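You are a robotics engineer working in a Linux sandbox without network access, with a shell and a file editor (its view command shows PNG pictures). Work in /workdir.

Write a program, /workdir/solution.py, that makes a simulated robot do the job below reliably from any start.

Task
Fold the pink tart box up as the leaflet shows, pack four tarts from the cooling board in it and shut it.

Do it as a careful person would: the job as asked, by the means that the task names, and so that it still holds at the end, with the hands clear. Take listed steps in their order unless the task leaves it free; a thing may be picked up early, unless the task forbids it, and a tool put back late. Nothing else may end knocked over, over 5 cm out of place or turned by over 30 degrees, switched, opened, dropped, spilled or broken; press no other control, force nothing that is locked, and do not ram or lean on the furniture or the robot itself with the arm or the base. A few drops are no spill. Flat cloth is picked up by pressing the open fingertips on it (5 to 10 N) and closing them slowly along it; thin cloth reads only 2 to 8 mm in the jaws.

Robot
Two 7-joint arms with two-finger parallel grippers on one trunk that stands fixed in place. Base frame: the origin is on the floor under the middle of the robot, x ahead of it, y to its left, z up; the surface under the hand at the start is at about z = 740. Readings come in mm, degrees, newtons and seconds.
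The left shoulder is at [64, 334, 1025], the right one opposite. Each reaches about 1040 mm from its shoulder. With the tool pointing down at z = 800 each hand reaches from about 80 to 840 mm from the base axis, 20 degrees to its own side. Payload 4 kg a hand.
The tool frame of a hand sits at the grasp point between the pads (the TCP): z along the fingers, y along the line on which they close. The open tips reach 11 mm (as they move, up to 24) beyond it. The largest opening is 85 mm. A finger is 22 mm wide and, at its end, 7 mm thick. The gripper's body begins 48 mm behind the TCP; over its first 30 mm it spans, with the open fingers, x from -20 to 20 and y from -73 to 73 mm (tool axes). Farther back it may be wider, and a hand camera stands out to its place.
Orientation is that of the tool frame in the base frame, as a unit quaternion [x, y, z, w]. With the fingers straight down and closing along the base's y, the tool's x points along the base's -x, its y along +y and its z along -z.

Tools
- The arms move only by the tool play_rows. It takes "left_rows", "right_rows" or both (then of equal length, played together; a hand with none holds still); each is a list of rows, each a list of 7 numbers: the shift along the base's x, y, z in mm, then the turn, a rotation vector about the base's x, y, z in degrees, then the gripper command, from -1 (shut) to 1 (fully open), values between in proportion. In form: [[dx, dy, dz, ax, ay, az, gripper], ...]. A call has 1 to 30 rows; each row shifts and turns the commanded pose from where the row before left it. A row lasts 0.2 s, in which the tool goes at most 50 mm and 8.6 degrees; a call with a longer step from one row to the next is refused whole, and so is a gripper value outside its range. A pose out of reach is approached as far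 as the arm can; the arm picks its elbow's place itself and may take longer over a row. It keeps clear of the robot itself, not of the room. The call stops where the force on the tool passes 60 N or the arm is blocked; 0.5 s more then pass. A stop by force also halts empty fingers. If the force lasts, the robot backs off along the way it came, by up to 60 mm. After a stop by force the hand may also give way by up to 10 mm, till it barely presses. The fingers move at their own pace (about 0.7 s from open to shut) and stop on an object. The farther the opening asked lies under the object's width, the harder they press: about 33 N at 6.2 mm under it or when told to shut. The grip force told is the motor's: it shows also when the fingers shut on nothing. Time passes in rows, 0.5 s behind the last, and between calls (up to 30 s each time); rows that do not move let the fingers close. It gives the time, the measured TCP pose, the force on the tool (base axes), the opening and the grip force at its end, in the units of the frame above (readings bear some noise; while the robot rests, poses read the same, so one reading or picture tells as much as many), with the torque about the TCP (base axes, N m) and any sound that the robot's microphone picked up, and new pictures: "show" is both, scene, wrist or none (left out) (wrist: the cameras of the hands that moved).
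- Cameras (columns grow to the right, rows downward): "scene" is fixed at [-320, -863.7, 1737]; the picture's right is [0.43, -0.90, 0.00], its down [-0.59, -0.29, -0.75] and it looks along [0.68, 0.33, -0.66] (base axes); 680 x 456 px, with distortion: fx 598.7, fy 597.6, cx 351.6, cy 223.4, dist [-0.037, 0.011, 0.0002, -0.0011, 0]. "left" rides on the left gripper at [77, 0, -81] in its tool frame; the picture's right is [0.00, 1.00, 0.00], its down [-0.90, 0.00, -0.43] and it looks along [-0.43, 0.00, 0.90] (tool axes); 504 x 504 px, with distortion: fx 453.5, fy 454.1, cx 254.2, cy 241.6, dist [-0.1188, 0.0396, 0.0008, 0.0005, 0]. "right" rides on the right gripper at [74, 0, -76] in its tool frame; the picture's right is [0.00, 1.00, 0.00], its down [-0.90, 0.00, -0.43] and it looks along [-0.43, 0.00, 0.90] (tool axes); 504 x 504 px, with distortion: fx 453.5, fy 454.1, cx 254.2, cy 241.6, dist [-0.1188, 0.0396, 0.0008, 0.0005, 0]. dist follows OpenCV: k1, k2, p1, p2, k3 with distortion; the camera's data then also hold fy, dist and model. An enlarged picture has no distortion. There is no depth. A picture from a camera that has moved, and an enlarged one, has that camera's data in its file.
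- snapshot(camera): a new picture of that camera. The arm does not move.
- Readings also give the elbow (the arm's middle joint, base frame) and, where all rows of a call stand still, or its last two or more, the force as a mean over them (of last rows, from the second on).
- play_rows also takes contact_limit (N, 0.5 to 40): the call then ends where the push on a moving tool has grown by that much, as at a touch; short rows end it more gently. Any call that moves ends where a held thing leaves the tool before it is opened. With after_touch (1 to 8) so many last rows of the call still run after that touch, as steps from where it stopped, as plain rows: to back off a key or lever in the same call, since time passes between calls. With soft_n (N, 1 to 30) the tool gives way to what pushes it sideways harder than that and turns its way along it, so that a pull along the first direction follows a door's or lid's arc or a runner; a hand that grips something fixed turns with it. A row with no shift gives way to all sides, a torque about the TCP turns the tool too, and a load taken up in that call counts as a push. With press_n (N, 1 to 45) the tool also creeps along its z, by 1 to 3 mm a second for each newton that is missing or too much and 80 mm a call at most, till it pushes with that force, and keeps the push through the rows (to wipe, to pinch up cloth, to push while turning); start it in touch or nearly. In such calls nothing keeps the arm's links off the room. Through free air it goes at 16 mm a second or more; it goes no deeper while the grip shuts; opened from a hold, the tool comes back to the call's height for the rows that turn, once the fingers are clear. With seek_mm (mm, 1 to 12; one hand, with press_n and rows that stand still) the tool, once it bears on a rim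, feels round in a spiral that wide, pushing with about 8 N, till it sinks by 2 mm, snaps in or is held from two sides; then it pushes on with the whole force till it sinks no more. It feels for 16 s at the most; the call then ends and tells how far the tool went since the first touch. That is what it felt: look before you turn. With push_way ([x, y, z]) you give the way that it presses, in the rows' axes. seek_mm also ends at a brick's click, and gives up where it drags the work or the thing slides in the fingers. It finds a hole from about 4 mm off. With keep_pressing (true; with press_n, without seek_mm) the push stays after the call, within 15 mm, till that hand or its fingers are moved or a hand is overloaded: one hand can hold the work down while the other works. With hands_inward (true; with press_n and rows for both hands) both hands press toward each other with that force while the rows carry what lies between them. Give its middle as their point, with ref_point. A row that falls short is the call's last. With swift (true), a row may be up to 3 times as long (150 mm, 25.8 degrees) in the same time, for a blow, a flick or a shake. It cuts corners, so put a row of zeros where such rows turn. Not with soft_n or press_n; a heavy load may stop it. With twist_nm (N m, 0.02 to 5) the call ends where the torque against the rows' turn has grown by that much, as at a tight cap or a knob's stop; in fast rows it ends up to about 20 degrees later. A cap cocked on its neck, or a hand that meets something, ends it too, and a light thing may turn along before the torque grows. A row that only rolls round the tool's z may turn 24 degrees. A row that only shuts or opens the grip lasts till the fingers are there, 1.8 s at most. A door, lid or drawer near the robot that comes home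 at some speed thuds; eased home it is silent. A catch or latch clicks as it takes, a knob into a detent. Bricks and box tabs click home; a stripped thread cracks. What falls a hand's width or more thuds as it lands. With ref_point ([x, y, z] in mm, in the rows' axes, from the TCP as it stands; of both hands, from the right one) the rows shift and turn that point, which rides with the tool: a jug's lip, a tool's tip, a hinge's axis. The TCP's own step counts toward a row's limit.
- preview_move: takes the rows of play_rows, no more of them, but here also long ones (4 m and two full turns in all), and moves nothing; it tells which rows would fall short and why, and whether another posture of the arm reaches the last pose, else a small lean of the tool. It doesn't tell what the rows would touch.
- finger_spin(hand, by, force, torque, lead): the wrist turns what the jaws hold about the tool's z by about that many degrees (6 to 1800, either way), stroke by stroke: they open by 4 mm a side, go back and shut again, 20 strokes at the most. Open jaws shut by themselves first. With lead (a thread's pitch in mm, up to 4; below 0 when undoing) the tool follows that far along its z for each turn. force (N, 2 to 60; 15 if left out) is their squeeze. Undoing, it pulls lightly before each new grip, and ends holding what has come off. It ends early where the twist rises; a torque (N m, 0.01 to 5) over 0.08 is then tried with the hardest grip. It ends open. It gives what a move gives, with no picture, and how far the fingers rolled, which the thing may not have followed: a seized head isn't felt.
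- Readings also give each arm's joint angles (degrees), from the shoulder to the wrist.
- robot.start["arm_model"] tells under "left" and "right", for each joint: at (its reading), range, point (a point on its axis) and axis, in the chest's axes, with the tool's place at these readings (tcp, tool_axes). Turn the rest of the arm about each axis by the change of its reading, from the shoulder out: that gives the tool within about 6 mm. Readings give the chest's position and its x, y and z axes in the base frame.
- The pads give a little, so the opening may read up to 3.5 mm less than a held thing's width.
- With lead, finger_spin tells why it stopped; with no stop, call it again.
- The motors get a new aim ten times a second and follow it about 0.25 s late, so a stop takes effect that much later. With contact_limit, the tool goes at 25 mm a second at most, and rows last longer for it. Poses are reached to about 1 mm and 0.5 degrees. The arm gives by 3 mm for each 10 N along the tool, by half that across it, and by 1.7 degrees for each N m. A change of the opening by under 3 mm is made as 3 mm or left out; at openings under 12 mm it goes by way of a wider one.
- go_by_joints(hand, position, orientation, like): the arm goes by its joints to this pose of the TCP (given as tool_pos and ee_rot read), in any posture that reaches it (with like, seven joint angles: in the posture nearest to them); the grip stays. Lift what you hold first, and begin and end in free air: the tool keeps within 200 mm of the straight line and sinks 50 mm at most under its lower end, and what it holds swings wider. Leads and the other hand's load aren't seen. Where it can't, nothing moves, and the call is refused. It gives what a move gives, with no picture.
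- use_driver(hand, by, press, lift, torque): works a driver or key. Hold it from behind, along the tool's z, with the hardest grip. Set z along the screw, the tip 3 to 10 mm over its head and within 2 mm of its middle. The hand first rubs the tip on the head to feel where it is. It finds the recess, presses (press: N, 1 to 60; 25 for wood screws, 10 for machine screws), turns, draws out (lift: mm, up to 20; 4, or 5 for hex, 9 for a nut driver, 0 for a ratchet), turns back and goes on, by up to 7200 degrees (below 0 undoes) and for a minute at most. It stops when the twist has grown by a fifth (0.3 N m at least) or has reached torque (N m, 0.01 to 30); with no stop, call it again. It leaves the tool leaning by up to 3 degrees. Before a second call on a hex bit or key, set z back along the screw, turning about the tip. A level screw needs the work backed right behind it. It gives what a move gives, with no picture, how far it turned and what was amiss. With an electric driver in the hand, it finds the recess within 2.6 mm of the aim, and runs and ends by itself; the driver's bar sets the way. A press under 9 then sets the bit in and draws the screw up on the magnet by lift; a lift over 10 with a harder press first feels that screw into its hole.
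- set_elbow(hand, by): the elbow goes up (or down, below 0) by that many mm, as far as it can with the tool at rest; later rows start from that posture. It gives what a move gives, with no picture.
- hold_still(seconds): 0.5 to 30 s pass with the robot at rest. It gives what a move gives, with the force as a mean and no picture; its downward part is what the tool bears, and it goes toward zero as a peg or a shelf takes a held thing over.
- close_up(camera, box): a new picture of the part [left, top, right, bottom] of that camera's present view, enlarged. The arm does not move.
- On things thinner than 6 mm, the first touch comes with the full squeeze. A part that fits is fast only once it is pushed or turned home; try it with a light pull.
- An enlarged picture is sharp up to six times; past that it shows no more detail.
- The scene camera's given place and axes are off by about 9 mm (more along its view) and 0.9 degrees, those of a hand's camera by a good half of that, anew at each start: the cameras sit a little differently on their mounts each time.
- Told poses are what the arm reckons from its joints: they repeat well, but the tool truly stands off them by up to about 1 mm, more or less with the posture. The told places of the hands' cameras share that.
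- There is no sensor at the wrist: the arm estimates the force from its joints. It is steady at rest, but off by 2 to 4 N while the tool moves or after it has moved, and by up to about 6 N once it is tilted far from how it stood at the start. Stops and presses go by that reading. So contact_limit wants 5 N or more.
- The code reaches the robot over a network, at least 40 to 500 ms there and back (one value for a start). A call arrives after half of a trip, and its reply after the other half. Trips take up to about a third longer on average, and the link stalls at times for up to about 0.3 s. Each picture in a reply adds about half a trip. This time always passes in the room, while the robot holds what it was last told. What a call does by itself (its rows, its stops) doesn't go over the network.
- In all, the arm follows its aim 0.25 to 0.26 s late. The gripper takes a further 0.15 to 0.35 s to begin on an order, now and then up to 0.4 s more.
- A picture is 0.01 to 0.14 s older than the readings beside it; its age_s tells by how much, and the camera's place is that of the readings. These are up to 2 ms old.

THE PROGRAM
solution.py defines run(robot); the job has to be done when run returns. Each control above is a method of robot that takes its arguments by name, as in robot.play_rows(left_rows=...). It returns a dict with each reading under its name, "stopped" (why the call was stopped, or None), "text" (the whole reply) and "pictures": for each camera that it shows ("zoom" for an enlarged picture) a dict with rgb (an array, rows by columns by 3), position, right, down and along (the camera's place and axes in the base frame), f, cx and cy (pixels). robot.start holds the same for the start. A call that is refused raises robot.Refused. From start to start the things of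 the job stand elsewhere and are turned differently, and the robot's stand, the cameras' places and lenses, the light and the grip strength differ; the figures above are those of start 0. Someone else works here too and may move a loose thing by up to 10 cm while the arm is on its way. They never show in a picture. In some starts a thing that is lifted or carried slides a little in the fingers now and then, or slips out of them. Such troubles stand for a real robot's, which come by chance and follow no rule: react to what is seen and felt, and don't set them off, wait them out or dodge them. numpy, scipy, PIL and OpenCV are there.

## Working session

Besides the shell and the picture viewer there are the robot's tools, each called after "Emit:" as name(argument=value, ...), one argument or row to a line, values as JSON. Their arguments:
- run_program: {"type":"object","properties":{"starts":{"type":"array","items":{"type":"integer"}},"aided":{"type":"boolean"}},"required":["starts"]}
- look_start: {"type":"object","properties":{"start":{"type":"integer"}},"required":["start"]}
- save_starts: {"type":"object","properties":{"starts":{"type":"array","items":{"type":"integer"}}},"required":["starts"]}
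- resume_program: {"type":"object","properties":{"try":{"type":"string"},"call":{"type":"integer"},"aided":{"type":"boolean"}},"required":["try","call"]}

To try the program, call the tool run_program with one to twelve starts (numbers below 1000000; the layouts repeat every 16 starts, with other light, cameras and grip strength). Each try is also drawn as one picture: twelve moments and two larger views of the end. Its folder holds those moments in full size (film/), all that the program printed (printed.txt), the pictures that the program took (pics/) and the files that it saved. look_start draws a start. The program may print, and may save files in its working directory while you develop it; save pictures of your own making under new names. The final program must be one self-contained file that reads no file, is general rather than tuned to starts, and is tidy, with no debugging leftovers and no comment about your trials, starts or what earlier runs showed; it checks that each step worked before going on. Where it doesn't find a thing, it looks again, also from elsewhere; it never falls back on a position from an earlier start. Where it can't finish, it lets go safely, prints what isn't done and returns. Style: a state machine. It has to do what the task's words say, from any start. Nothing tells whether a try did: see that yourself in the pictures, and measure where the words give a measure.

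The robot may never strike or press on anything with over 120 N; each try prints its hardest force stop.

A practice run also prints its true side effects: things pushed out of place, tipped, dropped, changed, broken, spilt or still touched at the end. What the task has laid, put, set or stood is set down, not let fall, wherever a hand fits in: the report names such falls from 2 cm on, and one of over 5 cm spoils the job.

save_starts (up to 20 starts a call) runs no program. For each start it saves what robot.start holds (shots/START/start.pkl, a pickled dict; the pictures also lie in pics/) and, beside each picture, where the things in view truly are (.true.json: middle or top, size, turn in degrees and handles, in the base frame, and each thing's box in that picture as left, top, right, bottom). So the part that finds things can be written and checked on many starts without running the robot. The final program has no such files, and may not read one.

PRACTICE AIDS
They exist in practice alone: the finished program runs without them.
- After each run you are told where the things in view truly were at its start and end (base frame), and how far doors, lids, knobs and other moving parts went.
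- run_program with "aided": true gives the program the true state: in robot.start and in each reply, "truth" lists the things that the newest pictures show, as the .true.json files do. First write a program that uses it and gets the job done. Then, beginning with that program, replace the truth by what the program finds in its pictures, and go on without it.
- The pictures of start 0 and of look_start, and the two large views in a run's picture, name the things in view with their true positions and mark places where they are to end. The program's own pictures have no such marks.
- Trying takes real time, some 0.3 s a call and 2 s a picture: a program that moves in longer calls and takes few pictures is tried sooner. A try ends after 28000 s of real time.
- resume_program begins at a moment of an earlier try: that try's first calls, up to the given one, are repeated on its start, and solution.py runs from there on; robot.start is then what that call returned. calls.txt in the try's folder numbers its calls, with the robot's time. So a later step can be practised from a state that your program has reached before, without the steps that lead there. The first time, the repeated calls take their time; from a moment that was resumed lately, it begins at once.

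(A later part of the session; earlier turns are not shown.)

Emit:
run_program(
  starts=[32,43,44,67,68,77],
  aided=true,
)

```text
start 32: the program ran to its end; ended at 324 s after 177 calls; force stops 0; side effects: none; picture: runs/096_start32/film.png
truly, at the start (base frame, mm): pink tart box middle [563.0, -427.0, 741.0], turned 131.0 degrees; tart middle [901.0, -257.0, 759.0], turned 77.0 degrees; pink tart box inside top [562.0, -428.0, 743.0], turned 131.0 degrees; tart middle [795.0, -129.0, 759.0], turned 151.0 degrees; tart middle [848.0, -193.0, 759.0], turned 114.0 degrees; tart middle [955.0, -320.0, 759.0], turned 40.0 degrees; pink tart box back wall middle [485.0, -494.0, 741.0], turned to -0.0 degrees (shut 90.0, open 0.0); pink tart box left back ear middle [550.0, -568.0, 741.0], turned to 0.0 degrees (shut 90.0, open 0.0); pink tart box right back ear middle [421.0, -420.0, 741.0], turned to 0.0 degrees (shut 90.0, open 0.0); pink tart box lid middle [411.0, -559.0, 741.0], turned to 0.0 degrees (shut 90.0, open 0.0); pink tart box left side middle [627.0, -501.0, 741.0], turned to 0.0 degrees (shut 90.0, open 0.0); pink tart box right side middle [499.0, -353.0, 741.0], turned to 0.0 degrees (shut 90.0, open 0.0); pink tart box left lid wing middle [467.0, -627.0, 741.0], turned to 0.0 degrees (shut 90.0, open 0.0); pink tart box right lid wing middle [351.0, -494.0, 741.0], turned to 0.0 degrees (shut 90.0, open 0.0); pink tart box front wall middle [641.0, -359.0, 741.0], turned to -0.0 degrees (shut 90.0, open 0.0); pink tart box lid flap middle [341.0, -620.0, 741.0], turned to 0.0 degrees (shut 90.0, open 0.0)
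truly, at the end (base frame, mm): pink tart box middle [563.0, -427.0, 741.0], turned 131.0 degrees; tart middle [911.0, -255.0, 759.0], turned 83.0 degrees; pink tart box inside top [562.0, -428.0, 743.0], turned 131.0 degrees; tart middle [798.0, -127.0, 759.0], turned 152.0 degrees; tart middle [850.0, -190.0, 759.0], turned 112.0 degrees; tart middle [969.0, -319.0, 759.0], turned 37.0 degrees; cooling board middle [875.0, -224.0, 745.0], turned 40.0 degrees; pink tart box inner wall middle [678.0, -327.0, 741.0], turned to 0.0 degrees (shut 90.0, open 0.0); pink tart box left front ear middle [707.0, -432.0, 741.0], turned to -0.0 degrees (shut 90.0, open 0.0); pink tart box wall top middle [660.0, -343.0, 741.0], turned to 0.0 degrees (shut 90.0, open 0.0); pink tart box front wall middle [641.0, -359.0, 741.0], turned to -0.0 degrees (shut 90.0, open 0.0); pink tart box right front ear middle [578.0, -284.0, 741.0], turned to -0.0 degrees (shut 90.0, open 0.0); pink tart box left side middle [627.0, -501.0, 741.0], turned to 0.0 degrees (shut 90.0, open 0.0); spindle cap middle [771.0, 64.0, 748.0], turned -45.0 degrees; pink tart box right side middle [499.0, -353.0, 741.0], turned to 0.0 degrees (shut 90.0, open 0.0); pink tart box left back ear middle [550.0, -568.0, 741.0], turned to 0.0 degrees (shut 90.0, open 0.0)
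truly, parts that move: pink tart box back wall turns from 90 (shut) to 0 (open) degrees: -0 at the start, -0 to -0 on the way, -0 at the end; pink tart box left back ear turns from 90 (shut) to 0 (open) degrees: 0 at the start, 0 to 0 on the way, 0 at the end; pink tart box right back ear turns from 90 (shut) to 0 (open) degrees: 0 at the start, 0 to 0 on the way, 0 at the end; pink tart box lid turns from 90 (shut) to 0 (open) degrees: 0 at the start, 0 to 0 on the way, 0 at the end; pink tart box left side turns from 90 (shut) to 0 (open) degrees: 0 at the start, 0 to 0 on the way, 0 at the end; pink tart box right side turns from 90 (shut) to 0 (open) degrees: 0 at the start, 0 to 0 on the way, 0 at the end; pink tart box left lid wing turns from 90 (shut) to 0 (open) degrees: 0 at the start, 0 to 0 on the way, 0 at the end; pink tart box right lid wing turns from 90 (shut) to 0 (open) degrees: 0 at the start, 0 to 0 on the way, 0 at the end

start 43: the program ran to its end; ended at 381 s after 177 calls; force stops 0; side effects: none; picture: runs/096_start43/film.png
truly, at the start (base frame, mm): pink tart box middle [570.0, -336.0, 741.0], turned 132.0 degrees; tart middle [784.0, -108.0, 759.0], turned -164.0 degrees; pink tart box inside top [569.0, -338.0, 743.0], turned 132.0 degrees; tart middle [806.0, -188.0, 759.0], turned -127.0 degrees; tart middle [828.0, -268.0, 759.0], turned -90.0 degrees; tart middle [851.0, -348.0, 759.0], turned -53.0 degrees; pink tart box back wall middle [493.0, -405.0, 741.0], turned to -0.0 degrees (shut 90.0, open 0.0); pink tart box lid middle [420.0, -470.0, 741.0], turned to 0.0 degrees (shut 90.0, open 0.0); pink tart box right back ear middle [429.0, -332.0, 741.0], turned to 0.0 degrees (shut 90.0, open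 0.0); pink tart box right lid wing middle [359.0, -406.0, 741.0], turned to 0.0 degrees (shut 90.0, open 0.0); pink tart box left back ear middle [559.0, -478.0, 741.0], turned to 0.0 degrees (shut 90.0, open 0.0); pink tart box left lid wing middle [477.0, -538.0, 741.0], turned to 0.0 degrees (shut 90.0, open 0.0); pink tart box lid flap middle [350.0, -533.0, 741.0], turned to 0.0 degrees (shut 90.0, open 0.0); pink tart box right side middle [505.0, -263.0, 741.0], turned to 0.0 degrees (shut 90.0, open 0.0); pink tart box left side middle [636.0, -410.0, 741.0], turned to 0.0 degrees (shut 90.0, open 0.0); pink tart box front wall middle [648.0, -268.0, 741.0], turned to -0.0 degrees (shut 90.0, open 0.0)
truly, at the end (base frame, mm): pink tart box middle [570.0, -336.0, 741.0], turned 132.0 degrees; tart middle [789.0, -105.0, 759.0], turned -166.0 degrees; pink tart box inside top [569.0, -338.0, 743.0], turned 132.0 degrees; tart middle [810.0, -186.0, 759.0], turned -132.0 degrees; tart middle [833.0, -266.0, 759.0], turned -95.0 degrees; tart middle [856.0, -347.0, 759.0], turned -57.0 degrees; pink tart box left front ear middle [714.0, -339.0, 741.0], turned to -0.0 degrees (shut 90.0, open 0.0); cooling board middle [818.0, -228.0, 745.0], turned -164.0 degrees; pink tart box inner wall middle [684.0, -235.0, 741.0], turned to 0.0 degrees (shut 90.0, open 0.0); pink tart box wall top middle [666.0, -251.0, 741.0], turned to 0.0 degrees (shut 90.0, open 0.0); pink tart box front wall middle [648.0, -268.0, 741.0], turned to -0.0 degrees (shut 90.0, open 0.0); pink tart box left side middle [636.0, -410.0, 741.0], turned to 0.0 degrees (shut 90.0, open 0.0); pink tart box right front ear middle [584.0, -193.0, 741.0], turned to -0.0 degrees (shut 90.0,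 open 0.0); pink tart box left back ear middle [559.0, -478.0, 741.0], turned to 0.0 degrees (shut 90.0, open 0.0); tart box leaflet middle [709.0, -680.0, 873.0], turned -137.0 degrees; pink tart box right side middle [505.0, -263.0, 741.0], turned to 0.0 degrees (shut 90.0, open 0.0)
truly, parts that move: pink tart box back wall turns from 90 (shut) to 0 (open) degrees: -0 at the start, -0 to -0 on the way, -0 at the end; pink tart box lid turns from 90 (shut) to 0 (open) degrees: 0 at the start, 0 to 0 on the way, 0 at the end; pink tart box right back ear turns from 90 (shut) to 0 (open) degrees: 0 at the start, 0 to 0 on the way, 0 at the end; pink tart box right lid wing turns from 90 (shut) to 0 (open) degrees: 0 at the start, 0 to 0 on the way, 0 at the end; pink tart box left back ear turns from 90 (shut) to 0 (open) degrees: 0 at the start, 0 to 0 on the way, 0 at the end; pink tart box left lid wing turns from 90 (shut) to 0 (open) degrees: 0 at the start, 0 to 0 on the way, 0 at the end; pink tart box lid flap turns from 90 (shut) to 0 (open) degrees: 0 at the start, 0 to 0 on the way, 0 at the end; pink tart box right side turns from 90 (shut) to 0 (open) degrees: 0 at the start, 0 to 0 on the way, 0 at the end

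start 44: the program ran to its end; ended at 410 s after 177 calls; force stops 0; side effects: none; picture: runs/096_start44/film.png
truly, at the start (base frame, mm): pink tart box middle [617.0, -430.0, 741.0], turned 94.0 degrees; tart middle [976.0, -312.0, 759.0], turned 48.0 degrees; pink tart box inside top [615.0, -430.0, 743.0], turned 94.0 degrees; tart middle [791.0, -145.0, 759.0], turned 159.0 degrees; tart middle [852.0, -201.0, 759.0], turned 122.0 degrees; tart middle [914.0, -257.0, 759.0], turned 85.0 degrees; pink tart box back wall middle [514.0, -437.0, 741.0], turned to -0.0 degrees (shut 90.0, open 0.0); pink tart box right back ear middle [508.0, -340.0, 741.0], turned to 0.0 degrees (shut 90.0, open 0.0); pink tart box lid middle [416.0, -444.0, 741.0], turned to 0.0 degrees (shut 90.0, open 0.0); pink tart box right lid wing middle [407.0, -356.0, 741.0], turned to 0.0 degrees (shut 90.0, open 0.0); pink tart box right side middle [610.0, -332.0, 741.0], turned to 0.0 degrees (shut 90.0, open 0.0); pink tart box left back ear middle [522.0, -535.0, 741.0], turned to 0.0 degrees (shut 90.0, open 0.0); pink tart box left lid wing middle [420.0, -533.0, 741.0], turned to 0.0 degrees (shut 90.0, open 0.0); pink tart box lid flap middle [323.0, -451.0, 741.0], turned to 0.0 degrees (shut 90.0, open 0.0); pink tart box left side middle [624.0, -528.0, 741.0], turned to 0.0 degrees (shut 90.0, open 0.0); pink tart box front wall middle [720.0, -423.0, 741.0], turned to -0.0 degrees (shut 90.0, open 0.0)
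truly, at the end (base frame, mm): pink tart box middle [617.0, -430.0, 741.0], turned 94.0 degrees; tart middle [987.0, -310.0, 759.0], turned 47.0 degrees; pink tart box inside top [615.0, -430.0, 743.0], turned 94.0 degrees; tart middle [790.0, -144.0, 759.0], turned 162.0 degrees; tart middle [857.0, -199.0, 759.0], turned 122.0 degrees; tart middle [919.0, -255.0, 759.0], turned 84.0 degrees; cooling board middle [884.0, -228.0, 745.0], turned 48.0 degrees; pink tart box right front ear middle [715.0, -325.0, 741.0], turned to -0.0 degrees (shut 90.0, open 0.0); pink tart box inner wall middle [769.0, -419.0, 741.0], turned to 0.0 degrees (shut 90.0, open 0.0); pink tart box wall top middle [745.0, -421.0, 741.0], turned to 0.0 degrees (shut 90.0, open 0.0); pink tart box front wall middle [720.0, -423.0, 741.0], turned to -0.0 degrees (shut 90.0, open 0.0); pink tart box right side middle [610.0, -332.0, 741.0], turned to 0.0 degrees (shut 90.0, open 0.0); pink tart box left side middle [624.0, -528.0, 741.0], turned to 0.0 degrees (shut 90.0, open 0.0); pink tart box right back ear middle [508.0, -340.0, 741.0], turned to 0.0 degrees (shut 90.0, open 0.0); pink tart box back wall middle [514.0, -437.0, 741.0], turned to -0.0 degrees (shut 90.0, open 0.0); tart box leaflet middle [812.0, -698.0, 873.0], turned -148.0 degrees
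truly, parts that move: pink tart box back wall turns from 90 (shut) to 0 (open) degrees: -0 at the start, -0 to -0 on the way, -0 at the end; pink tart box right back ear turns from 90 (shut) to 0 (open) degrees: 0 at the start, 0 to 0 on the way, 0 at the end; pink tart box lid turns from 90 (shut) to 0 (open) degrees: 0 at the start, 0 to 0 on the way, 0 at the end; pink tart box right lid wing turns from 90 (shut) to 0 (open) degrees: 0 at the start, 0 to 0 on the way, 0 at the end; pink tart box right side turns from 90 (shut) to 0 (open) degrees: 0 at the start, 0 to 0 on the way, 0 at the end; pink tart box left back ear turns from 90 (shut) to 0 (open) degrees: 0 at the start, 0 to 0 on the way, 0 at the end; pink tart box left lid wing turns from 90 (shut) to 0 (open) degrees: 0 at the start, 0 to 0 on the way, 0 at the end; pink tart box lid flap turns from 90 (shut) to 0 (open) degrees: 0 at the start, 0 to 0 on the way, 0 at the end

start 67: the program ran to its end; ended at 327 s after 177 calls; force stops 0; side effects: none; picture: runs/096_start67/film.png
truly, at the start (base frame, mm): pink tart box middle [595.0, -510.0, 741.0], turned 122.0 degrees; tart middle [779.0, -236.0, 759.0], turned -121.0 degrees; pink tart box inside top [594.0, -511.0, 743.0], turned 122.0 degrees; tart middle [748.0, -159.0, 759.0], turned -158.0 degrees; tart middle [843.0, -389.0, 759.0], turned -47.0 degrees; tart middle [811.0, -312.0, 759.0], turned -84.0 degrees; pink tart box back wall middle [507.0, -565.0, 741.0], turned to -0.0 degrees (shut 90.0, open 0.0); pink tart box right back ear middle [456.0, -481.0, 741.0], turned to 0.0 degrees (shut 90.0, open 0.0); pink tart box left back ear middle [560.0, -648.0, 741.0], turned to 0.0 degrees (shut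 90.0, open 0.0); pink tart box lid middle [424.0, -617.0, 741.0], turned to 0.0 degrees (shut 90.0, open 0.0); pink tart box right side middle [543.0, -427.0, 741.0], turned to 0.0 degrees (shut 90.0, open 0.0); pink tart box right lid wing middle [375.0, -543.0, 741.0], turned to 0.0 degrees (shut 90.0, open 0.0); pink tart box left side middle [647.0, -594.0, 741.0], turned to 0.0 degrees (shut 90.0, open 0.0); pink tart box left lid wing middle [468.0, -693.0, 741.0], turned to 0.0 degrees (shut 90.0, open 0.0); pink tart box front wall middle [683.0, -456.0, 741.0], turned to -0.0 degrees (shut 90.0, open 0.0); pink tart box lid flap middle [345.0, -666.0, 741.0], turned to 0.0 degrees (shut 90.0, open 0.0)
truly, at the end (base frame, mm): pink tart box middle [595.0, -510.0, 741.0], turned 122.0 degrees; tart middle [783.0, -234.0, 759.0], turned -116.0 degrees; pink tart box inside top [594.0, -511.0, 743.0], turned 122.0 degrees; tart middle [752.0, -160.0, 759.0], turned -155.0 degrees; tart middle [851.0, -388.0, 759.0], turned -44.0 degrees; tart middle [817.0, -311.0, 759.0], turned -79.0 degrees; cooling board middle [796.0, -275.0, 745.0], turned -158.0 degrees; pink tart box inner wall middle [725.0, -430.0, 741.0], turned to 0.0 degrees (shut 90.0, open 0.0); pink tart box wall top middle [704.0, -443.0, 741.0], turned to 0.0 degrees (shut 90.0, open 0.0); pink tart box right front ear middle [633.0, -371.0, 741.0], turned to -0.0 degrees (shut 90.0, open 0.0); pink tart box front wall middle [683.0, -456.0, 741.0], turned to -0.0 degrees (shut 90.0, open 0.0); pink tart box left front ear middle [736.0, -538.0, 741.0], turned to -0.0 degrees (shut 90.0, open 0.0); pink tart box right side middle [543.0, -427.0, 741.0], turned to 0.0 degrees (shut 90.0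, open 0.0); tart box leaflet middle [868.0, -644.0, 873.0], turned -138.0 degrees; pink tart box left side middle [647.0, -594.0, 741.0], turned to 0.0 degrees (shut 90.0, open 0.0); pink tart box right back ear middle [456.0, -481.0, 741.0], turned to 0.0 degrees (shut 90.0, open 0.0)
truly, parts that move: pink tart box back wall turns from 90 (shut) to 0 (open) degrees: -0 at the start, -0 to -0 on the way, -0 at the end; pink tart box right back ear turns from 90 (shut) to 0 (open) degrees: 0 at the start, 0 to 0 on the way, 0 at the end; pink tart box left back ear turns from 90 (shut) to 0 (open) degrees: 0 at the start, 0 to 0 on the way, 0 at the end; pink tart box lid turns from 90 (shut) to 0 (open) degrees: 0 at the start, 0 to 0 on the way, 0 at the end; pink tart box right side turns from 90 (shut) to 0 (open) degrees: 0 at the start, 0 to 0 on the way, 0 at the end; pink tart box right lid wing turns from 90 (shut) to 0 (open) degrees: 0 at the start, 0 to 0 on the way, 0 at the end; pink tart box left side turns from 90 (shut) to 0 (open) degrees: 0 at the start, 0 to 0 on the way, 0 at the end; pink tart box left lid wing turns from 90 (shut) to 0 (open) degrees: 0 at the start, 0 to 0 on the way, 0 at the end

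start 68: the program ran to its end; ended at 317 s after 177 calls; force stops 0; side effects: none; picture: runs/096_start68/film.png
truly, at the start (base frame, mm): pink tart box middle [597.0, -400.0, 741.0], turned 146.0 degrees; tart middle [779.0, -252.0, 759.0], turned -81.0 degrees; pink tart box inside top [596.0, -401.0, 743.0], turned 146.0 degrees; tart middle [815.0, -327.0, 759.0], turned -44.0 degrees; tart middle [743.0, -177.0, 759.0], turned -118.0 degrees; tart middle [707.0, -102.0, 759.0], turned -155.0 degrees; pink tart box right back ear middle [459.0, -430.0, 741.0], turned to 0.0 degrees (shut 90.0, open 0.0); pink tart box back wall middle [539.0, -485.0, 741.0], turned to -0.0 degrees (shut 90.0, open 0.0); pink tart box right side middle [516.0, -345.0, 741.0], turned to 0.0 degrees (shut 90.0, open 0.0); pink tart box right lid wing middle [409.0, -519.0, 741.0], turned to 0.0 degrees (shut 90.0, open 0.0); pink tart box lid middle [484.0, -566.0, 741.0], turned to 0.0 degrees (shut 90.0, open 0.0); pink tart box left back ear middle [621.0, -540.0, 741.0], turned to 0.0 degrees (shut 90.0, open 0.0); pink tart box right front ear middle [576.0, -258.0, 741.0], turned to -0.0 degrees (shut 90.0, open 0.0); pink tart box left lid wing middle [556.0, -618.0, 741.0], turned to 0.0 degrees (shut 90.0, open 0.0); pink tart box lid flap middle [431.0, -643.0, 741.0], turned to 0.0 degrees (shut 90.0, open 0.0); pink tart box left side middle [679.0, -455.0, 741.0], turned to 0.0 degrees (shut 90.0, open 0.0)
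truly, at the end (base frame, mm): pink tart box middle [597.0, -400.0, 741.0], turned 146.0 degrees; tart middle [781.0, -250.0, 759.0], turned -79.0 degrees; pink tart box inside top [596.0, -401.0, 743.0], turned 146.0 degrees; tart middle [744.0, -175.0, 759.0], turned -111.0 degrees; tart middle [709.0, -100.0, 759.0], turned -149.0 degrees; cooling board middle [762.0, -215.0, 745.0], turned -154.0 degrees; pink tart box inner wall middle [683.0, -274.0, 741.0], turned to 0.0 degrees (shut 90.0, open 0.0); pink tart box wall top middle [670.0, -294.0, 741.0], turned to 0.0 degrees (shut 90.0, open 0.0); spindle cap middle [735.0, 99.0, 748.0], turned -45.0 degrees; pink tart box right front ear middle [576.0, -258.0, 741.0], turned to -0.0 degrees (shut 90.0, open 0.0); pink tart box front wall middle [656.0, -314.0, 741.0], turned to -0.0 degrees (shut 90.0, open 0.0); juice strainer middle [675.0, 152.0, 753.0], turned -45.0 degrees; pink tart box left front ear middle [738.0, -368.0, 741.0], turned to -0.0 degrees (shut 90.0, open 0.0); pink tart box right side middle [516.0, -345.0, 741.0], turned to 0.0 degrees (shut 90.0, open 0.0); juice cup middle [612.0, 216.0, 758.0], turned -45.0 degrees; spindle holder middle [757.0, 233.0, 762.0], turned -45.0 degrees
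truly, parts that move: pink tart box right back ear turns from 90 (shut) to 0 (open) degrees: 0 at the start, 0 to 0 on the way, 0 at the end; pink tart box back wall turns from 90 (shut) to 0 (open) degrees: -0 at the start, -0 to -0 on the way, -0 at the end; pink tart box right side turns from 90 (shut) to 0 (open) degrees: 0 at the start, 0 to 0 on the way, 0 at the end; pink tart box right lid wing turns from 90 (shut) to 0 (open) degrees: 0 at the start, 0 to 0 on the way, 0 at the end; pink tart box lid turns from 90 (shut) to 0 (open) degrees: 0 at the start, 0 to 0 on the way, 0 at the end; pink tart box left back ear turns from 90 (shut) to 0 (open) degrees: 0 at the start, 0 to 0 on the way, 0 at the end; pink tart box right front ear turns from 90 (shut) to 0 (open) degrees: -0 at the start, -0 to -0 on the way, -0 at the end; pink tart box left lid wing turns from 90 (shut) to 0 (open) degrees: 0 at the start, 0 to 0 on the way, 0 at the end

start 77: the program ran to its end; ended at 349 s after 178 calls; force stops 0; side effects: none; picture: runs/096_start77/film.png
truly, at the start (base frame, mm): pink tart box middle [580.0, -447.0, 741.0], turned 123.0 degrees; tart middle [775.0, -155.0, 759.0], turned 100.0 degrees; pink tart box inside top [578.0, -447.0, 743.0], turned 123.0 degrees; tart middle [848.0, -304.0, 759.0], turned 26.0 degrees; tart middle [812.0, -230.0, 759.0], turned 63.0 degrees; tart middle [739.0, -81.0, 759.0], turned 137.0 degrees; press base middle [590.0, 428.0, 832.0], turned -45.0 degrees; pink tart box right back ear middle [440.0, -421.0, 741.0], turned to 0.0 degrees (shut 90.0, open 0.0); pink tart box back wall middle [493.0, -503.0, 741.0], turned to -0.0 degrees (shut 90.0, open 0.0); pink tart box right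 side middle [526.0, -364.0, 741.0], turned to 0.0 degrees (shut 90.0, open 0.0); pink tart box right lid wing middle [361.0, -484.0, 741.0], turned to 0.0 degrees (shut 90.0, open 0.0); pink tart box lid middle [411.0, -556.0, 741.0], turned to 0.0 degrees (shut 90.0, open 0.0); pink tart box left back ear middle [547.0, -585.0, 741.0], turned to 0.0 degrees (shut 90.0, open 0.0); pink tart box left lid wing middle [457.0, -632.0, 741.0], turned to 0.0 degrees (shut 90.0, open 0.0); pink tart box left side middle [633.0, -529.0, 741.0], turned to 0.0 degrees (shut 90.0, open 0.0); pink tart box right front ear middle [615.0, -307.0, 741.0], turned to -0.0 degrees (shut 90.0, open 0.0)
truly, at the end (base frame, mm): pink tart box middle [580.0, -447.0, 741.0], turned 123.0 degrees; tart middle [778.0, -153.0, 759.0], turned 95.0 degrees; pink tart box inside top [578.0, -447.0, 743.0], turned 123.0 degrees; tart middle [855.0, -304.0, 759.0], turned 28.0 degrees; tart middle [816.0, -229.0, 759.0], turned 64.0 degrees; tart middle [741.0, -79.0, 759.0], turned 141.0 degrees; cooling board middle [794.0, -192.0, 745.0], turned 26.0 degrees; spindle cap middle [735.0, 99.0, 748.0], turned -45.0 degrees; juice strainer middle [675.0, 152.0, 753.0], turned -45.0 degrees; pink tart box right front ear middle [615.0, -307.0, 741.0], turned to -0.0 degrees (shut 90.0, open 0.0); press spindle middle [757.0, 233.0, 782.0], turned -45.0 degrees; spindle holder middle [757.0, 233.0, 762.0], turned -45.0 degrees; press beam middle [856.0, 205.0, 749.0], turned 45.0 degrees; juice cup middle [612.0, 216.0, 758.0], turned -45.0 degrees; pink tart box right side middle [526.0, -364.0, 741.0], turned to 0.0 degrees (shut 90.0, open 0.0); steel thumb nut middle [675.0, 279.0, 748.0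], turned -45.0 degrees
truly, parts that move: pink tart box right back ear turns from 90 (shut) to 0 (open) degrees: 0 at the start, 0 to 0 on the way, 0 at the end; pink tart box back wall turns from 90 (shut) to 0 (open) degrees: -0 at the start, -0 to -0 on the way, -0 at the end; pink tart box right side turns from 90 (shut) to 0 (open) degrees: 0 at the start, 0 to 0 on the way, 0 at the end; pink tart box right lid wing turns from 90 (shut) to 0 (open) degrees: 0 at the start, 0 to 0 on the way, 0 at the end; pink tart box lid turns from 90 (shut) to 0 (open) degrees: 0 at the start, 0 to 0 on the way, 0 at the end; pink tart box left back ear turns from 90 (shut) to 0 (open) degrees: 0 at the start, 0 to 0 on the way, 0 at the end; pink tart box left lid wing turns from 90 (shut) to 0 (open) degrees: 0 at the start, 0 to 0 on the way, 0 at the end; pink tart box left side turns from 90 (shut) to 0 (open) degrees: 0 at the start, 0 to 0 on the way, 0 at the end
```

```bash
cd /workdir && cp good_088.py solution.py; for d in runs/096_start*; do echo $d; head -4 $d/res.txt | cut -c1-200; done
```

```text
runs/096_start32
48/1 48/1! 48/2 48/2 48/2 48/2 48/1 48/2 48/2 48/2 48/2 48/1 48/2 48/2 48/1 48/2 48/2 48/2 48/1 48/1
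49/1 48/2 48/2 48/2 48/2 48/2 48/2 49/2 48/2 48/2 48/2 48/1 48/2 48/2 49/2 48/2 48/2 48/2 48/2 48/2
48/2 48/1 48/11 48/2 48/1 48/1 48/1 48/1 48/2 48/1 48/1 48/1 48/1 48/2 48/1 48/2 48/1 48/1 48/1 48/1
48/2 48/2 48/2 48/1! 48/2 48/1 48/2 48/2 48/2 48/1 47/1 48/2 48/1 48/2 48/1 48/1 48/2 48/1 48/1 48/2
runs/096_start43
48/1 48/2 48/1 48/1 48/2 49/1! 48/2 48/2 48/2 48/2 48/2 48/2 48/2 48/1 49/1! 48/2 48/2 48/1 48/2 48/1
48/1 48/2 48/2 48/2 48/2 48/2 48/2 48/2 48/2 48/1 48/2 49/2 48/2 48/2 48/1 48/2 48/2 48/2 48/1 48/2
48/1 48/1 48/2 48/2 48/2 48/2 48/2 48/2 48/2 48/2 48/2 48/2 48/2 48/2 48/2 48/1 48/2 48/2 48/1 48/2
48/2 48/2 48/2 48/2 48/2 48/2 48/2 48/2 48/1 48/1 48/1 48/2 48/1 48/1 48/1 48/2 48/2 48/1 48/1 48/1
runs/096_start44
48/2 48/2 48/2 48/2 48/2 48/2 48/2 48/2 48/2 48/2 48/2 48/2 48/2 48/2 48/2 48/2 48/3 48/1 48/2 48/1
49/1 48/1 48/2 48/1 48/2 48/1 48/1 48/1 48/2 48/1 48/2 48/1 48/2 48/1 48/1 48/1 48/2 48/2 48/1 48/2
48/2 48/2 48/2 48/1 48/2 48/2 48/2 48/2 48/2 48/2 48/2 48/2 48/2 48/2 49/1 48/2 48/2 48/2 48/2 48/2
48/1 48/2 48/1 48/2 48/1 48/1 48/1 48/1 48/1 48/1 48/1 48/1 48/2 48/1 48/1 48/2! 48/1 48/2 48/2 48/1
runs/096_start67
51/4! 49/3! 50/4! 57/0! 48/1! 48/2 48/2 49/1! 48/2 48/2 49/2! 48/1! 48/1 48/1 50/4! 48/2 47/2 48/2 47/2 48/1
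48/2 48/1 48/1! 48/2 47/2 57/0! 49/2! 48/1 48/1 52/1! 48/2 48/2! 48/2 48/1 48/1 48/1! 48/2! 48/2 48/1 48/2
48/2 56/2! 48/3 48/2 48/3 48/2 48/3 49/5! 48/2 50/5! 48/2 48/2 57/1! 49/3! 48/2 51/5! 48/1! 50/2! 48/1 48/2
48/2 49/2! 48/1! 48/2 48/2 49/3! 48/1 49/2! 49/3! 47/2 48/1! 48/2! 48/1 49/2! 48/1 48/1 48/1 48/1 48/1 48/1
runs/096_start68
47/2 47/2 48/2 47/2 47/3 48/1 48/1! 57/0! 47/1 48/1! 48/1 48/0 48/1 48/1 48/1 48/1 48/1 48/1 48/1 48/1
48/1! 49/2! 47/2 47/2 48/2 48/1 48/2 48/1 48/2 48/1 48/2 48/2 48/2 48/2 48/2 48/1! 48/1 48/2 48/2 50/6!
47/2 51/8! 50/6! 48/0! 48/1! 48/1 48/1 48/2 48/1 48/1 48/1 48/0! 48/1 48/1 48/1 48/1! 48/2 48/1 48/1 57/1!
48/2 48/2 48/2 48/2 48/2 48/2 48/2 48/2 48/2 48/1 48/2 47/2 47/2 57/0! 47/1 47/2 56/2! 47/2 48/2 48/2
runs/096_start77
48/2 47/2 47/2 47/3 47/2 48/1 48/2 48/2 48/2 48/2 48/2 48/2 48/2 48/2 48/2 48/2 50/7! 48/2 48/2 47/2
47/2 48/0! 48/2 57/2! 48/1 48/1 48/1 48/1 48/1! 50/6! 48/1 48/1! 48/1 48/1 48/1 50/5! 48/1 48/1 55/2! 48/0!
48/2 47/2 48/1 47/2 49/0! 47/1 48/2 48/1 48/1 48/2 48/2 48/1 48/1 48/1 48/1 47/1 48/1 48/2 49/0! 48/1
48/1! 49/1! 48/1 48/1 48/2 56/2! 48/1 48/1 48/1 48/2 48/1 48/2 48/1 48/1 48/2 48/1 58/0! 48/1 48/1 47/2
```

View /workdir/seq_088_start222.png

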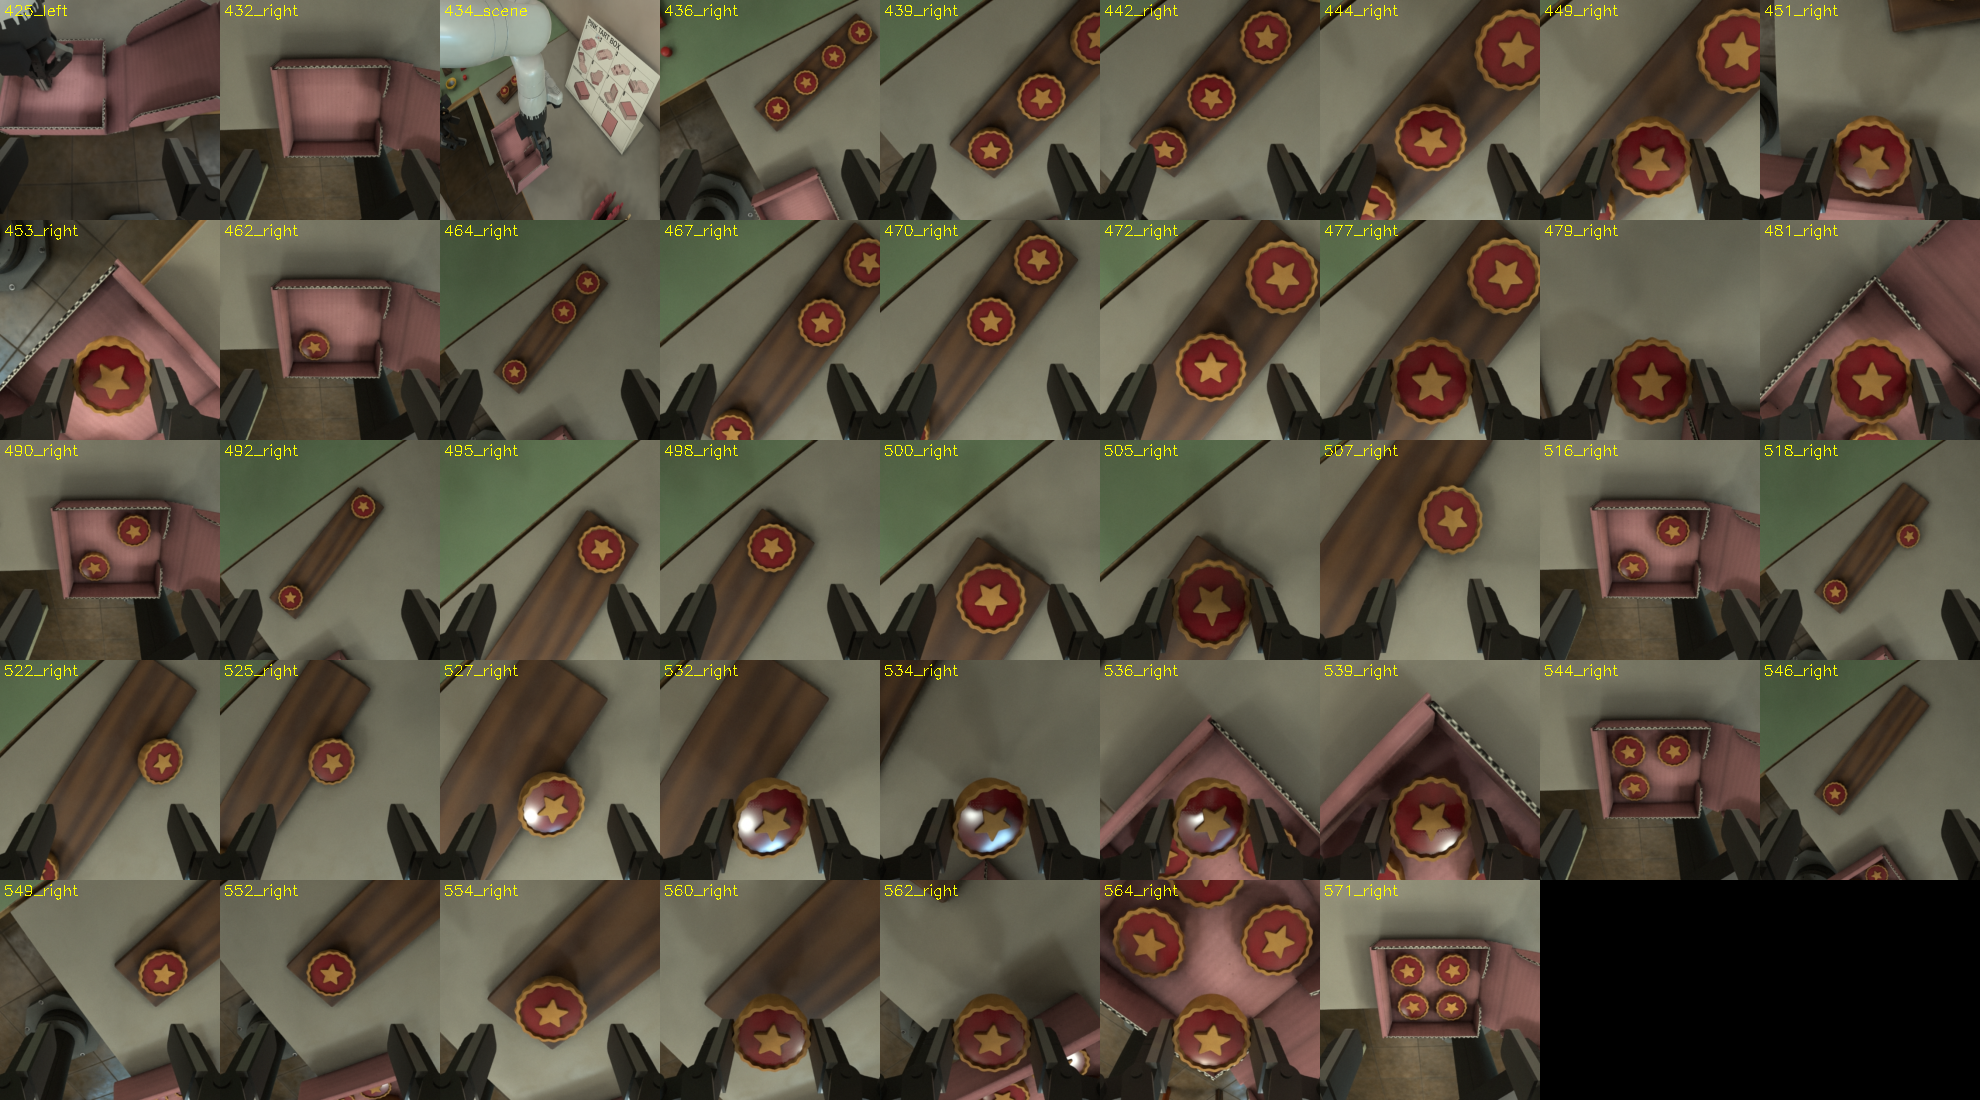

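View /workdir/seq_088_start226.png

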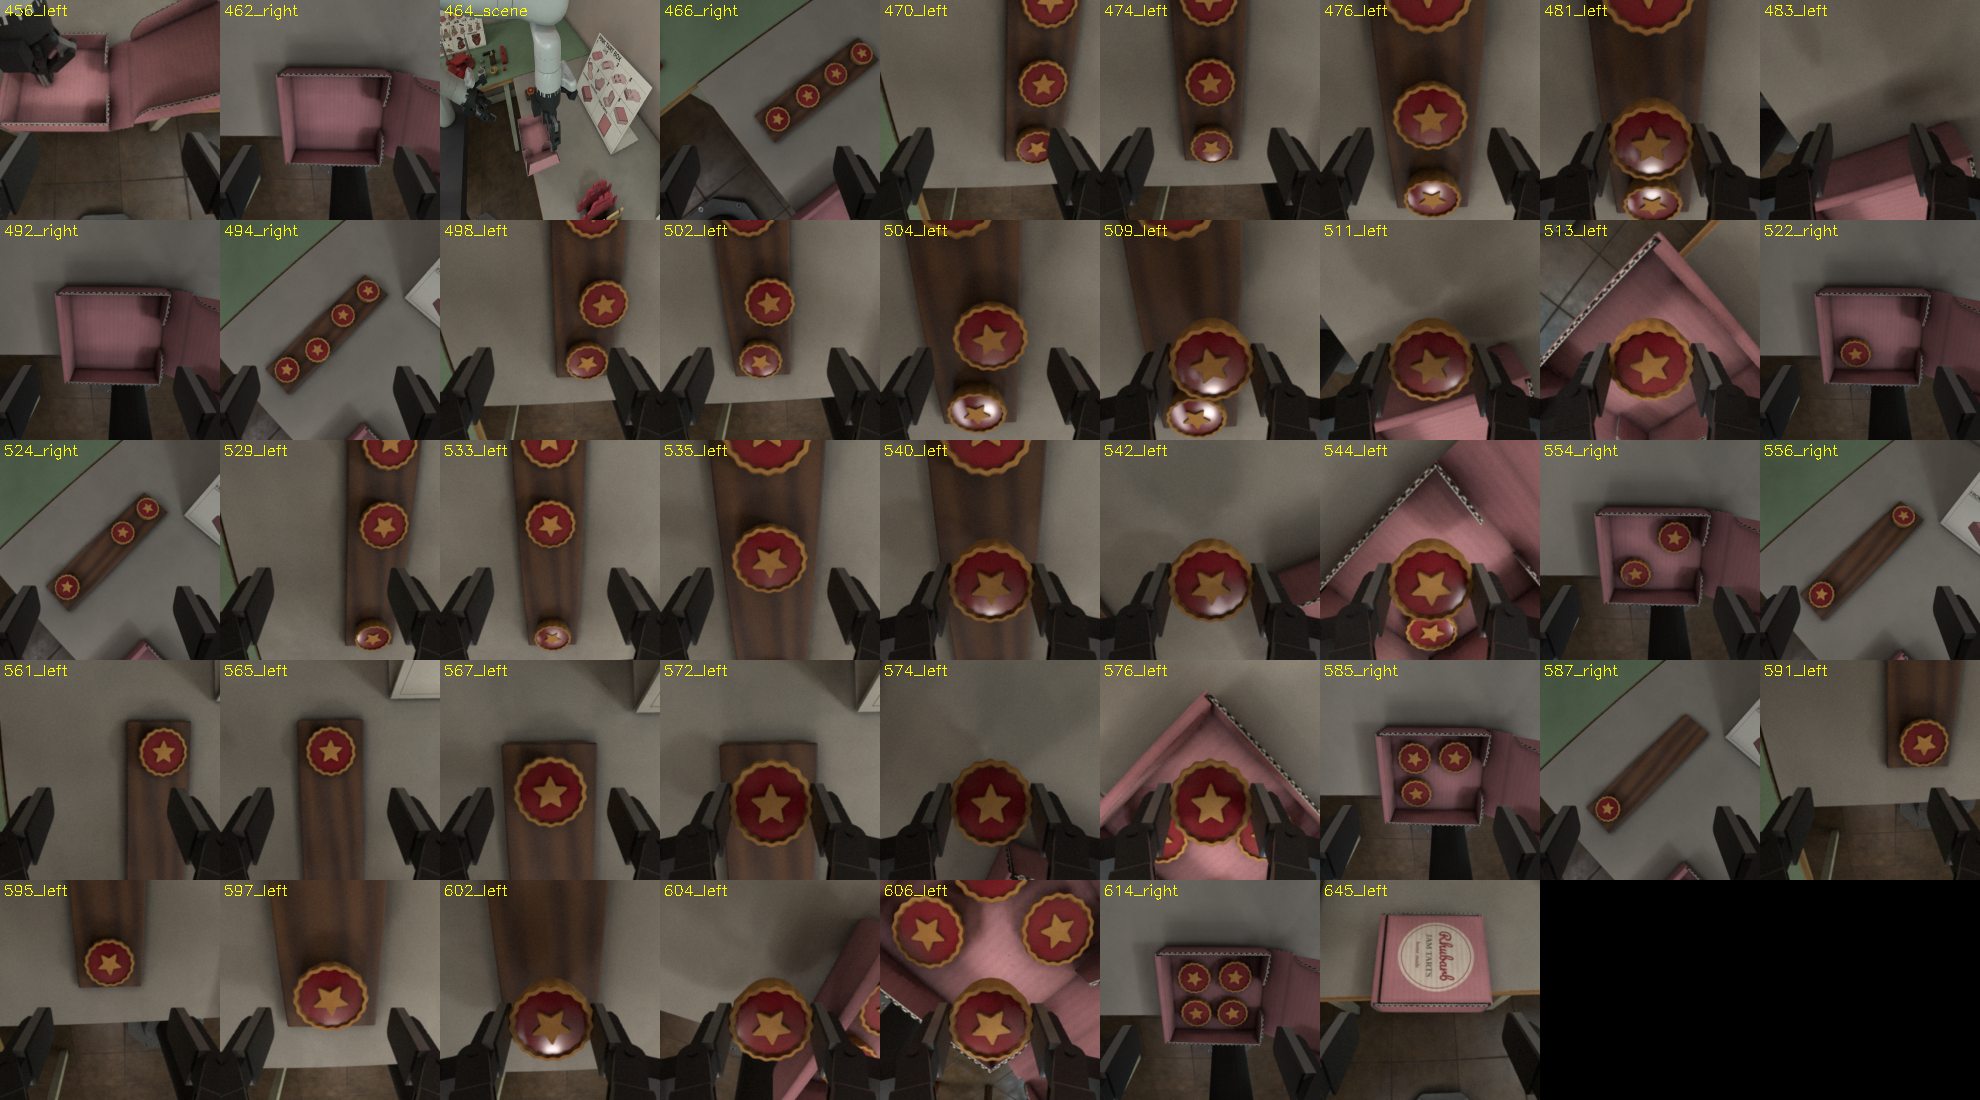

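```bash
cd /workdir && sed -n 985,1050p solution.py; sed -n 1490,1592p solution.py; sed -n 1768,1782p solution.py; cat ed.py; grep -n "heights" solution.py
```

```text
         'flap': Fold(54, 65, 115, 126)}
KEPT_SHARE = 0.6  # of each further degree of the peak, the part that stays
EARS_BENT_BACK = -32.0

# The (y, z) places of the two fingertips while they roll the front wall over the ears, the
# opening at which the pinched wall is flat, and the angles once its tabs are in their slots.
ROLL_WAY = [((-150, 62), (-178, 28)), ((-100, 73), (-128, 36)), ((-53, 75), (-84, 35)),
            ((-41, 56), (-83, 33)), ((-42, 34), (-83, 25)), ((-53, 19), (-84, 18)),
            ((-60, 11), (-84, 11))]
FLAT_PINCH = 10.4
LATCHED = {'front wall': 90.0, 'wall top': 84.0, 'inner wall': 96.0, 'left side': 90.0,
           'right side': 90.0, 'left front ear': 90.0, 'right front ear': 90.0}

TART_TOP, TART_RADIUS, BOARD = 16.0, 26.0, 10.0
TART_GRIP, TIGHTER_GRIP = (58, 54, 51, 47.5), 44.4  # openings
LOW_CARRY, HIGH_CARRY = 34 + TART_TOP, 52 + TART_TOP  # over the other tarts, over the walls
SLOTS = [vec(x, y, CARD + TART_TOP) for x, y in ((32, -32), (-32, 32), (-32, -32), (32, 32))]

# The states at which the parts of the job begin, and where the machine goes on after a failure
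# if not with the same state.
GOALS = {'fold_right_side': 'folding up the sides', 'fold_back_ears': 'folding in the ears',
         'roll_front': 'latching the front wall', 'fold_back_wall': 'raising the back wall',
         'fold_lid': "folding the lid's wings and flap", 'check_box': 'packing four tarts',
         'shut_lid': 'shutting the lid'}
AGAIN = {'survey': 'find_box', 'place_box': 'find_box', 'calibrate': 'place_box',
         'find_tart': 'check_box', 'pick_tart': 'check_box', 'place_tart': 'check_box',
         'stow_box': 'shut_lid'}


def nearest_to(rays):
    """The point nearest to these (eye, direction) rays, and by how much it misses them."""
    across = [np.eye(3) - np.outer(way, way) for _, way in rays]
    point = np.linalg.solve(sum(across), sum(part @ eye for part, (eye, _) in zip(across, rays)))
    return point, max(np.linalg.norm(part @ (point - eye)) for part, (eye, _) in zip(across, rays))


def behind_lid(back, lid):
    """The pose that has the shut fingers against the lid's outer face at these fold angles."""
    out = vec(0, *cos_sin(back))
    hinge = vec(-35, 81.5, CARD / 2) + out * PANELS['back wall'].length
    crease = Crease(hinge, out, (0, -out[2], out[1]), 155)
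    return crease.touch(tool(20, 90, 180), lid, np.interp(lid, (0, 60), (135, 105)))._replace(opening=0)


def lid_front(lid):
    """With the back wall upright, as (y, z): the front end of the lid's outer face, the lid's
    direction and its inward normal."""
    along, inward = vec(*cos_sin(90 + lid)), vec(*cos_sin(180 + lid))
    return vec(81.5, 44.7) + along * PANELS['lid'].length - inward * CARD / 2, along, inward


def straddling(lid, ahead):
    """Fingertip places astride the lid's front fold: one on the lid, one against the flap."""
    front, along, inward = lid_front(lid)
    return front + along * (ahead - 37.5), front + along * ahead + inward * 19


def pressing(lid, rise):
    """Fingertip places with one tip on the lid and the other lifted clear in front."""
    on_lid = straddling(lid, -9)[0]
    return on_lid, on_lid + vec(*cos_sin(180 - rise)) * 42


def mount_spreads(camera):
    return {(camera, k): spread for k, spread in enumerate((5, 5, 10, 0.7, 0.7, 0.7))}

        prop = Pose(vec(0, 84.5, 28) - axes @ vec(11, 0, tip_length(WIDE)), axes, WIDE)
        right.move(box, [shifted(behind_lid(90, 63), 0, 25, 40), Pose(prop.position + (-35, 45, 110))])
        right.travel(box, shifted(prop, 0, 45, 80))
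        right.move(box, [shifted(prop, 0, 20, 0)])
        right.move(box, [prop], step=8)
        left.move(box, [jaws(*straddling(*at), 35, lean) for at in ((62, 4), (65, -9))] + [PAUSE], step=5)
        left.move(box, [jaws(*straddling(at, -9), 35, lean) for at in (70, 74, 78, 81.5)] + [PAUSE], step=6)
        left.move(box, [jaws(*pressing(*at), 35, lean) for at in ((81.5, -5), (82, 8))] + [PAUSE],
                  step=6, swing=5)
        for angle in (86, 90):
            left.move(box, [jaws(*pressing(angle, 8), 35, lean), PAUSE, PAUSE], step=6)
        left.wait(5)
        left.rise(box, 110)
        right.move(box, [shifted(prop, 0, 25, 0), shifted(prop, 0, 25, 170)])
        self.state.update({'back wall': 88.0, 'lid': 91.0, 'flap': 86.0})

    # ---- tarts

    @staticmethod
    def tart_pose(top, axes, opening=None):
        """The pose that has the fingertips round a tart, low on its wall."""
        share = np.degrees(np.arccos(min(-axes[2, 2], 1))) / 45
        grip = vec(-3 * share, 0, tip_length(50) - 10.5 + 2.5 * share)
        return Pose(top - UP * 0.5 - axes @ grip, axes, opening)

    def finger_room(self, top, axes):
        """How far the open fingers round a tart stay from the box's walls and the other tarts."""
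        fingers = top + np.outer((-38, 38), axes[:, 1])
        walls = np.abs((np.abs(self.box.from_base(fingers)[:, :2]) - (76, 79)).max(1)) - CARD
        others = [np.linalg.norm((fingers - other)[:, :2], axis=1) - TART_RADIUS for other in self.tarts
                  if np.linalg.norm((other - top)[:2]) > TART_RADIUS]
        return np.min([walls, *others])

    def grasp(self, top):
        """The hand that reaches a tart with the least tilt and with room for its fingers, as
        (effort, arm, tool axes)."""
        options = []
        for arm, aside in itertools.product((self.right, self.left), range(-75, 91, 15)):
            toward = arm.homeward(BASE, top) + aside
            effort = (2 * (arm is self.left) + np.linalg.norm(top - arm.shoulder) / 200 + abs(aside) / 10
                      + 4 * max(13 - self.finger_room(top, tool(0, toward)), 0))
            for tilt in range(0, 55, 2):
                pose = self.tart_pose(top, tool(tilt, toward))
                strain = arm.strain(BASE, [pose, shifted(pose, 0, 0, 40)], 705)
                options.append((effort + tilt + strain, arm, pose.axes))
                if strain == 0:
                    break
        return min(options, key=lambda option: option[0])

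    def sight_tart(self, arm, top):
        """The ray from the hand's camera to the tart that is nearest to this place."""
        view = self.picture(arm.side)
        seen = [found for _, found in find_tarts(view, top, 45)]
        if not seen:
            raise Failure('the tart is no longer there')
        return view.eye, min(seen, key=lambda found: np.linalg.norm(found - top))

    def holding_at(self, top, axes):
        """The pose that has the held tart's top at this base frame place."""
        return Pose(top - axes @ self.in_hand, axes)

    def carry(self, *way, step=20):
        """Move the held tart's top through these base frame places with the tool in these axes."""
        poses = [self.holding_at(top, axes) for top, axes, _ in way]
        self.carrier.move(BASE, poses + [PAUSE], step, swing=6)

    def set_down(self, top, axes):
        arm = self.carrier
        self.carry(Pose(top + UP, axes), step=6)
        self.carrier = None
        arm.move(BASE, [Pose(opening=58), PAUSE, PAUSE])
        arm.rise(self.box, 130)

    def put_back(self):
        """Return the held tart to where it was taken from."""
        (position, axes, _), (source, source_axes, _) = self.carrier.pose(), self.source
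        top, high = position + axes @ self.in_hand, self.state['z'] + HIGH_CARRY
        self.carry(Pose(vec(*top[:2], high), axes), Pose(vec(*source[:2], high), source_axes))
        self.set_down(source, source_axes)

    def grip_tart(self, arm):
        """Close in short steps, which keep the jaws from overshooting into the pastry."""
        arm.move(BASE, [Pose(opening=opening) for opening in TART_GRIP] + [PAUSE, PAUSE])
        arm.wait(0.7)
        if arm.read('finger_force') < 0.6:
            arm.move(BASE, [Pose(opening=TIGHTER_GRIP), PAUSE, PAUSE])

    def check_load(self, arm):
        """If this hand carries a tart, check that it is still held and see where it sits."""
        if arm is not self.carrier:
            return
        view, (position, axes, _) = self.picture(arm.side), arm.pose()
        top = position + axes @ self.in_hand
        merit, found = max([(0, top)] + [seen for seen in find_tarts(view, top, 12, 1.0)
                                         if np.linalg.norm(seen[1] - top) < 14], key=lambda seen: seen[0])
        if merit < 0.68 and arm.read('finger_force') < 0.35:
            self.carrier = None
            arm.move(BASE, [Pose(opening=58), PAUSE])
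            raise Failure('the tart is not in the fingers')
        self.in_hand = (found - position) @ axes

    # ---- states

        if self.state['back wall'] < 25:
            raise Failure('the lid did not stay up')
        return 'check_box'

    def check_box(self):
        """See which places in the box are filled, and choose the next one. A tart that lies across
        two places is moved first."""
        self.park(self.left)
        view = self.look(self.right, 0)
        if not self.placed_within(35):
            raise Astray('the box has left its place at the edge')
        self.tarts = [top for _, top in find_tarts(view, self.box.to_base((0, 0, CARD + TART_TOP)), 60)]
        inside = [top for top in map(self.box.from_base, self.tarts) if np.abs(top[:2]).max() < 66]
        inside.sort(key=lambda top: min(np.linalg.norm(slot - top) for slot in SLOTS))

class Ed:
    def __init__(s,f): s.f='/workdir/src/'+f; s.s=open(s.f).read()
    def __enter__(s): return s
    def __exit__(s,t,*a):
        if t is None: open(s.f,'w').write(s.s)
    def rep(s,a,b):
        assert a in s.s,a
        s.s=s.s.replace(a,b)
    def between(s,a,b,new):
        i=s.s.index(a);j=s.s.index(b,i+1) if b else len(s.s)
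        s.s=s.s[:i]+new+s.s[j:]
951:        *pushes, heights, tools, slants = (np.array(part) for part in zip(*options))
```

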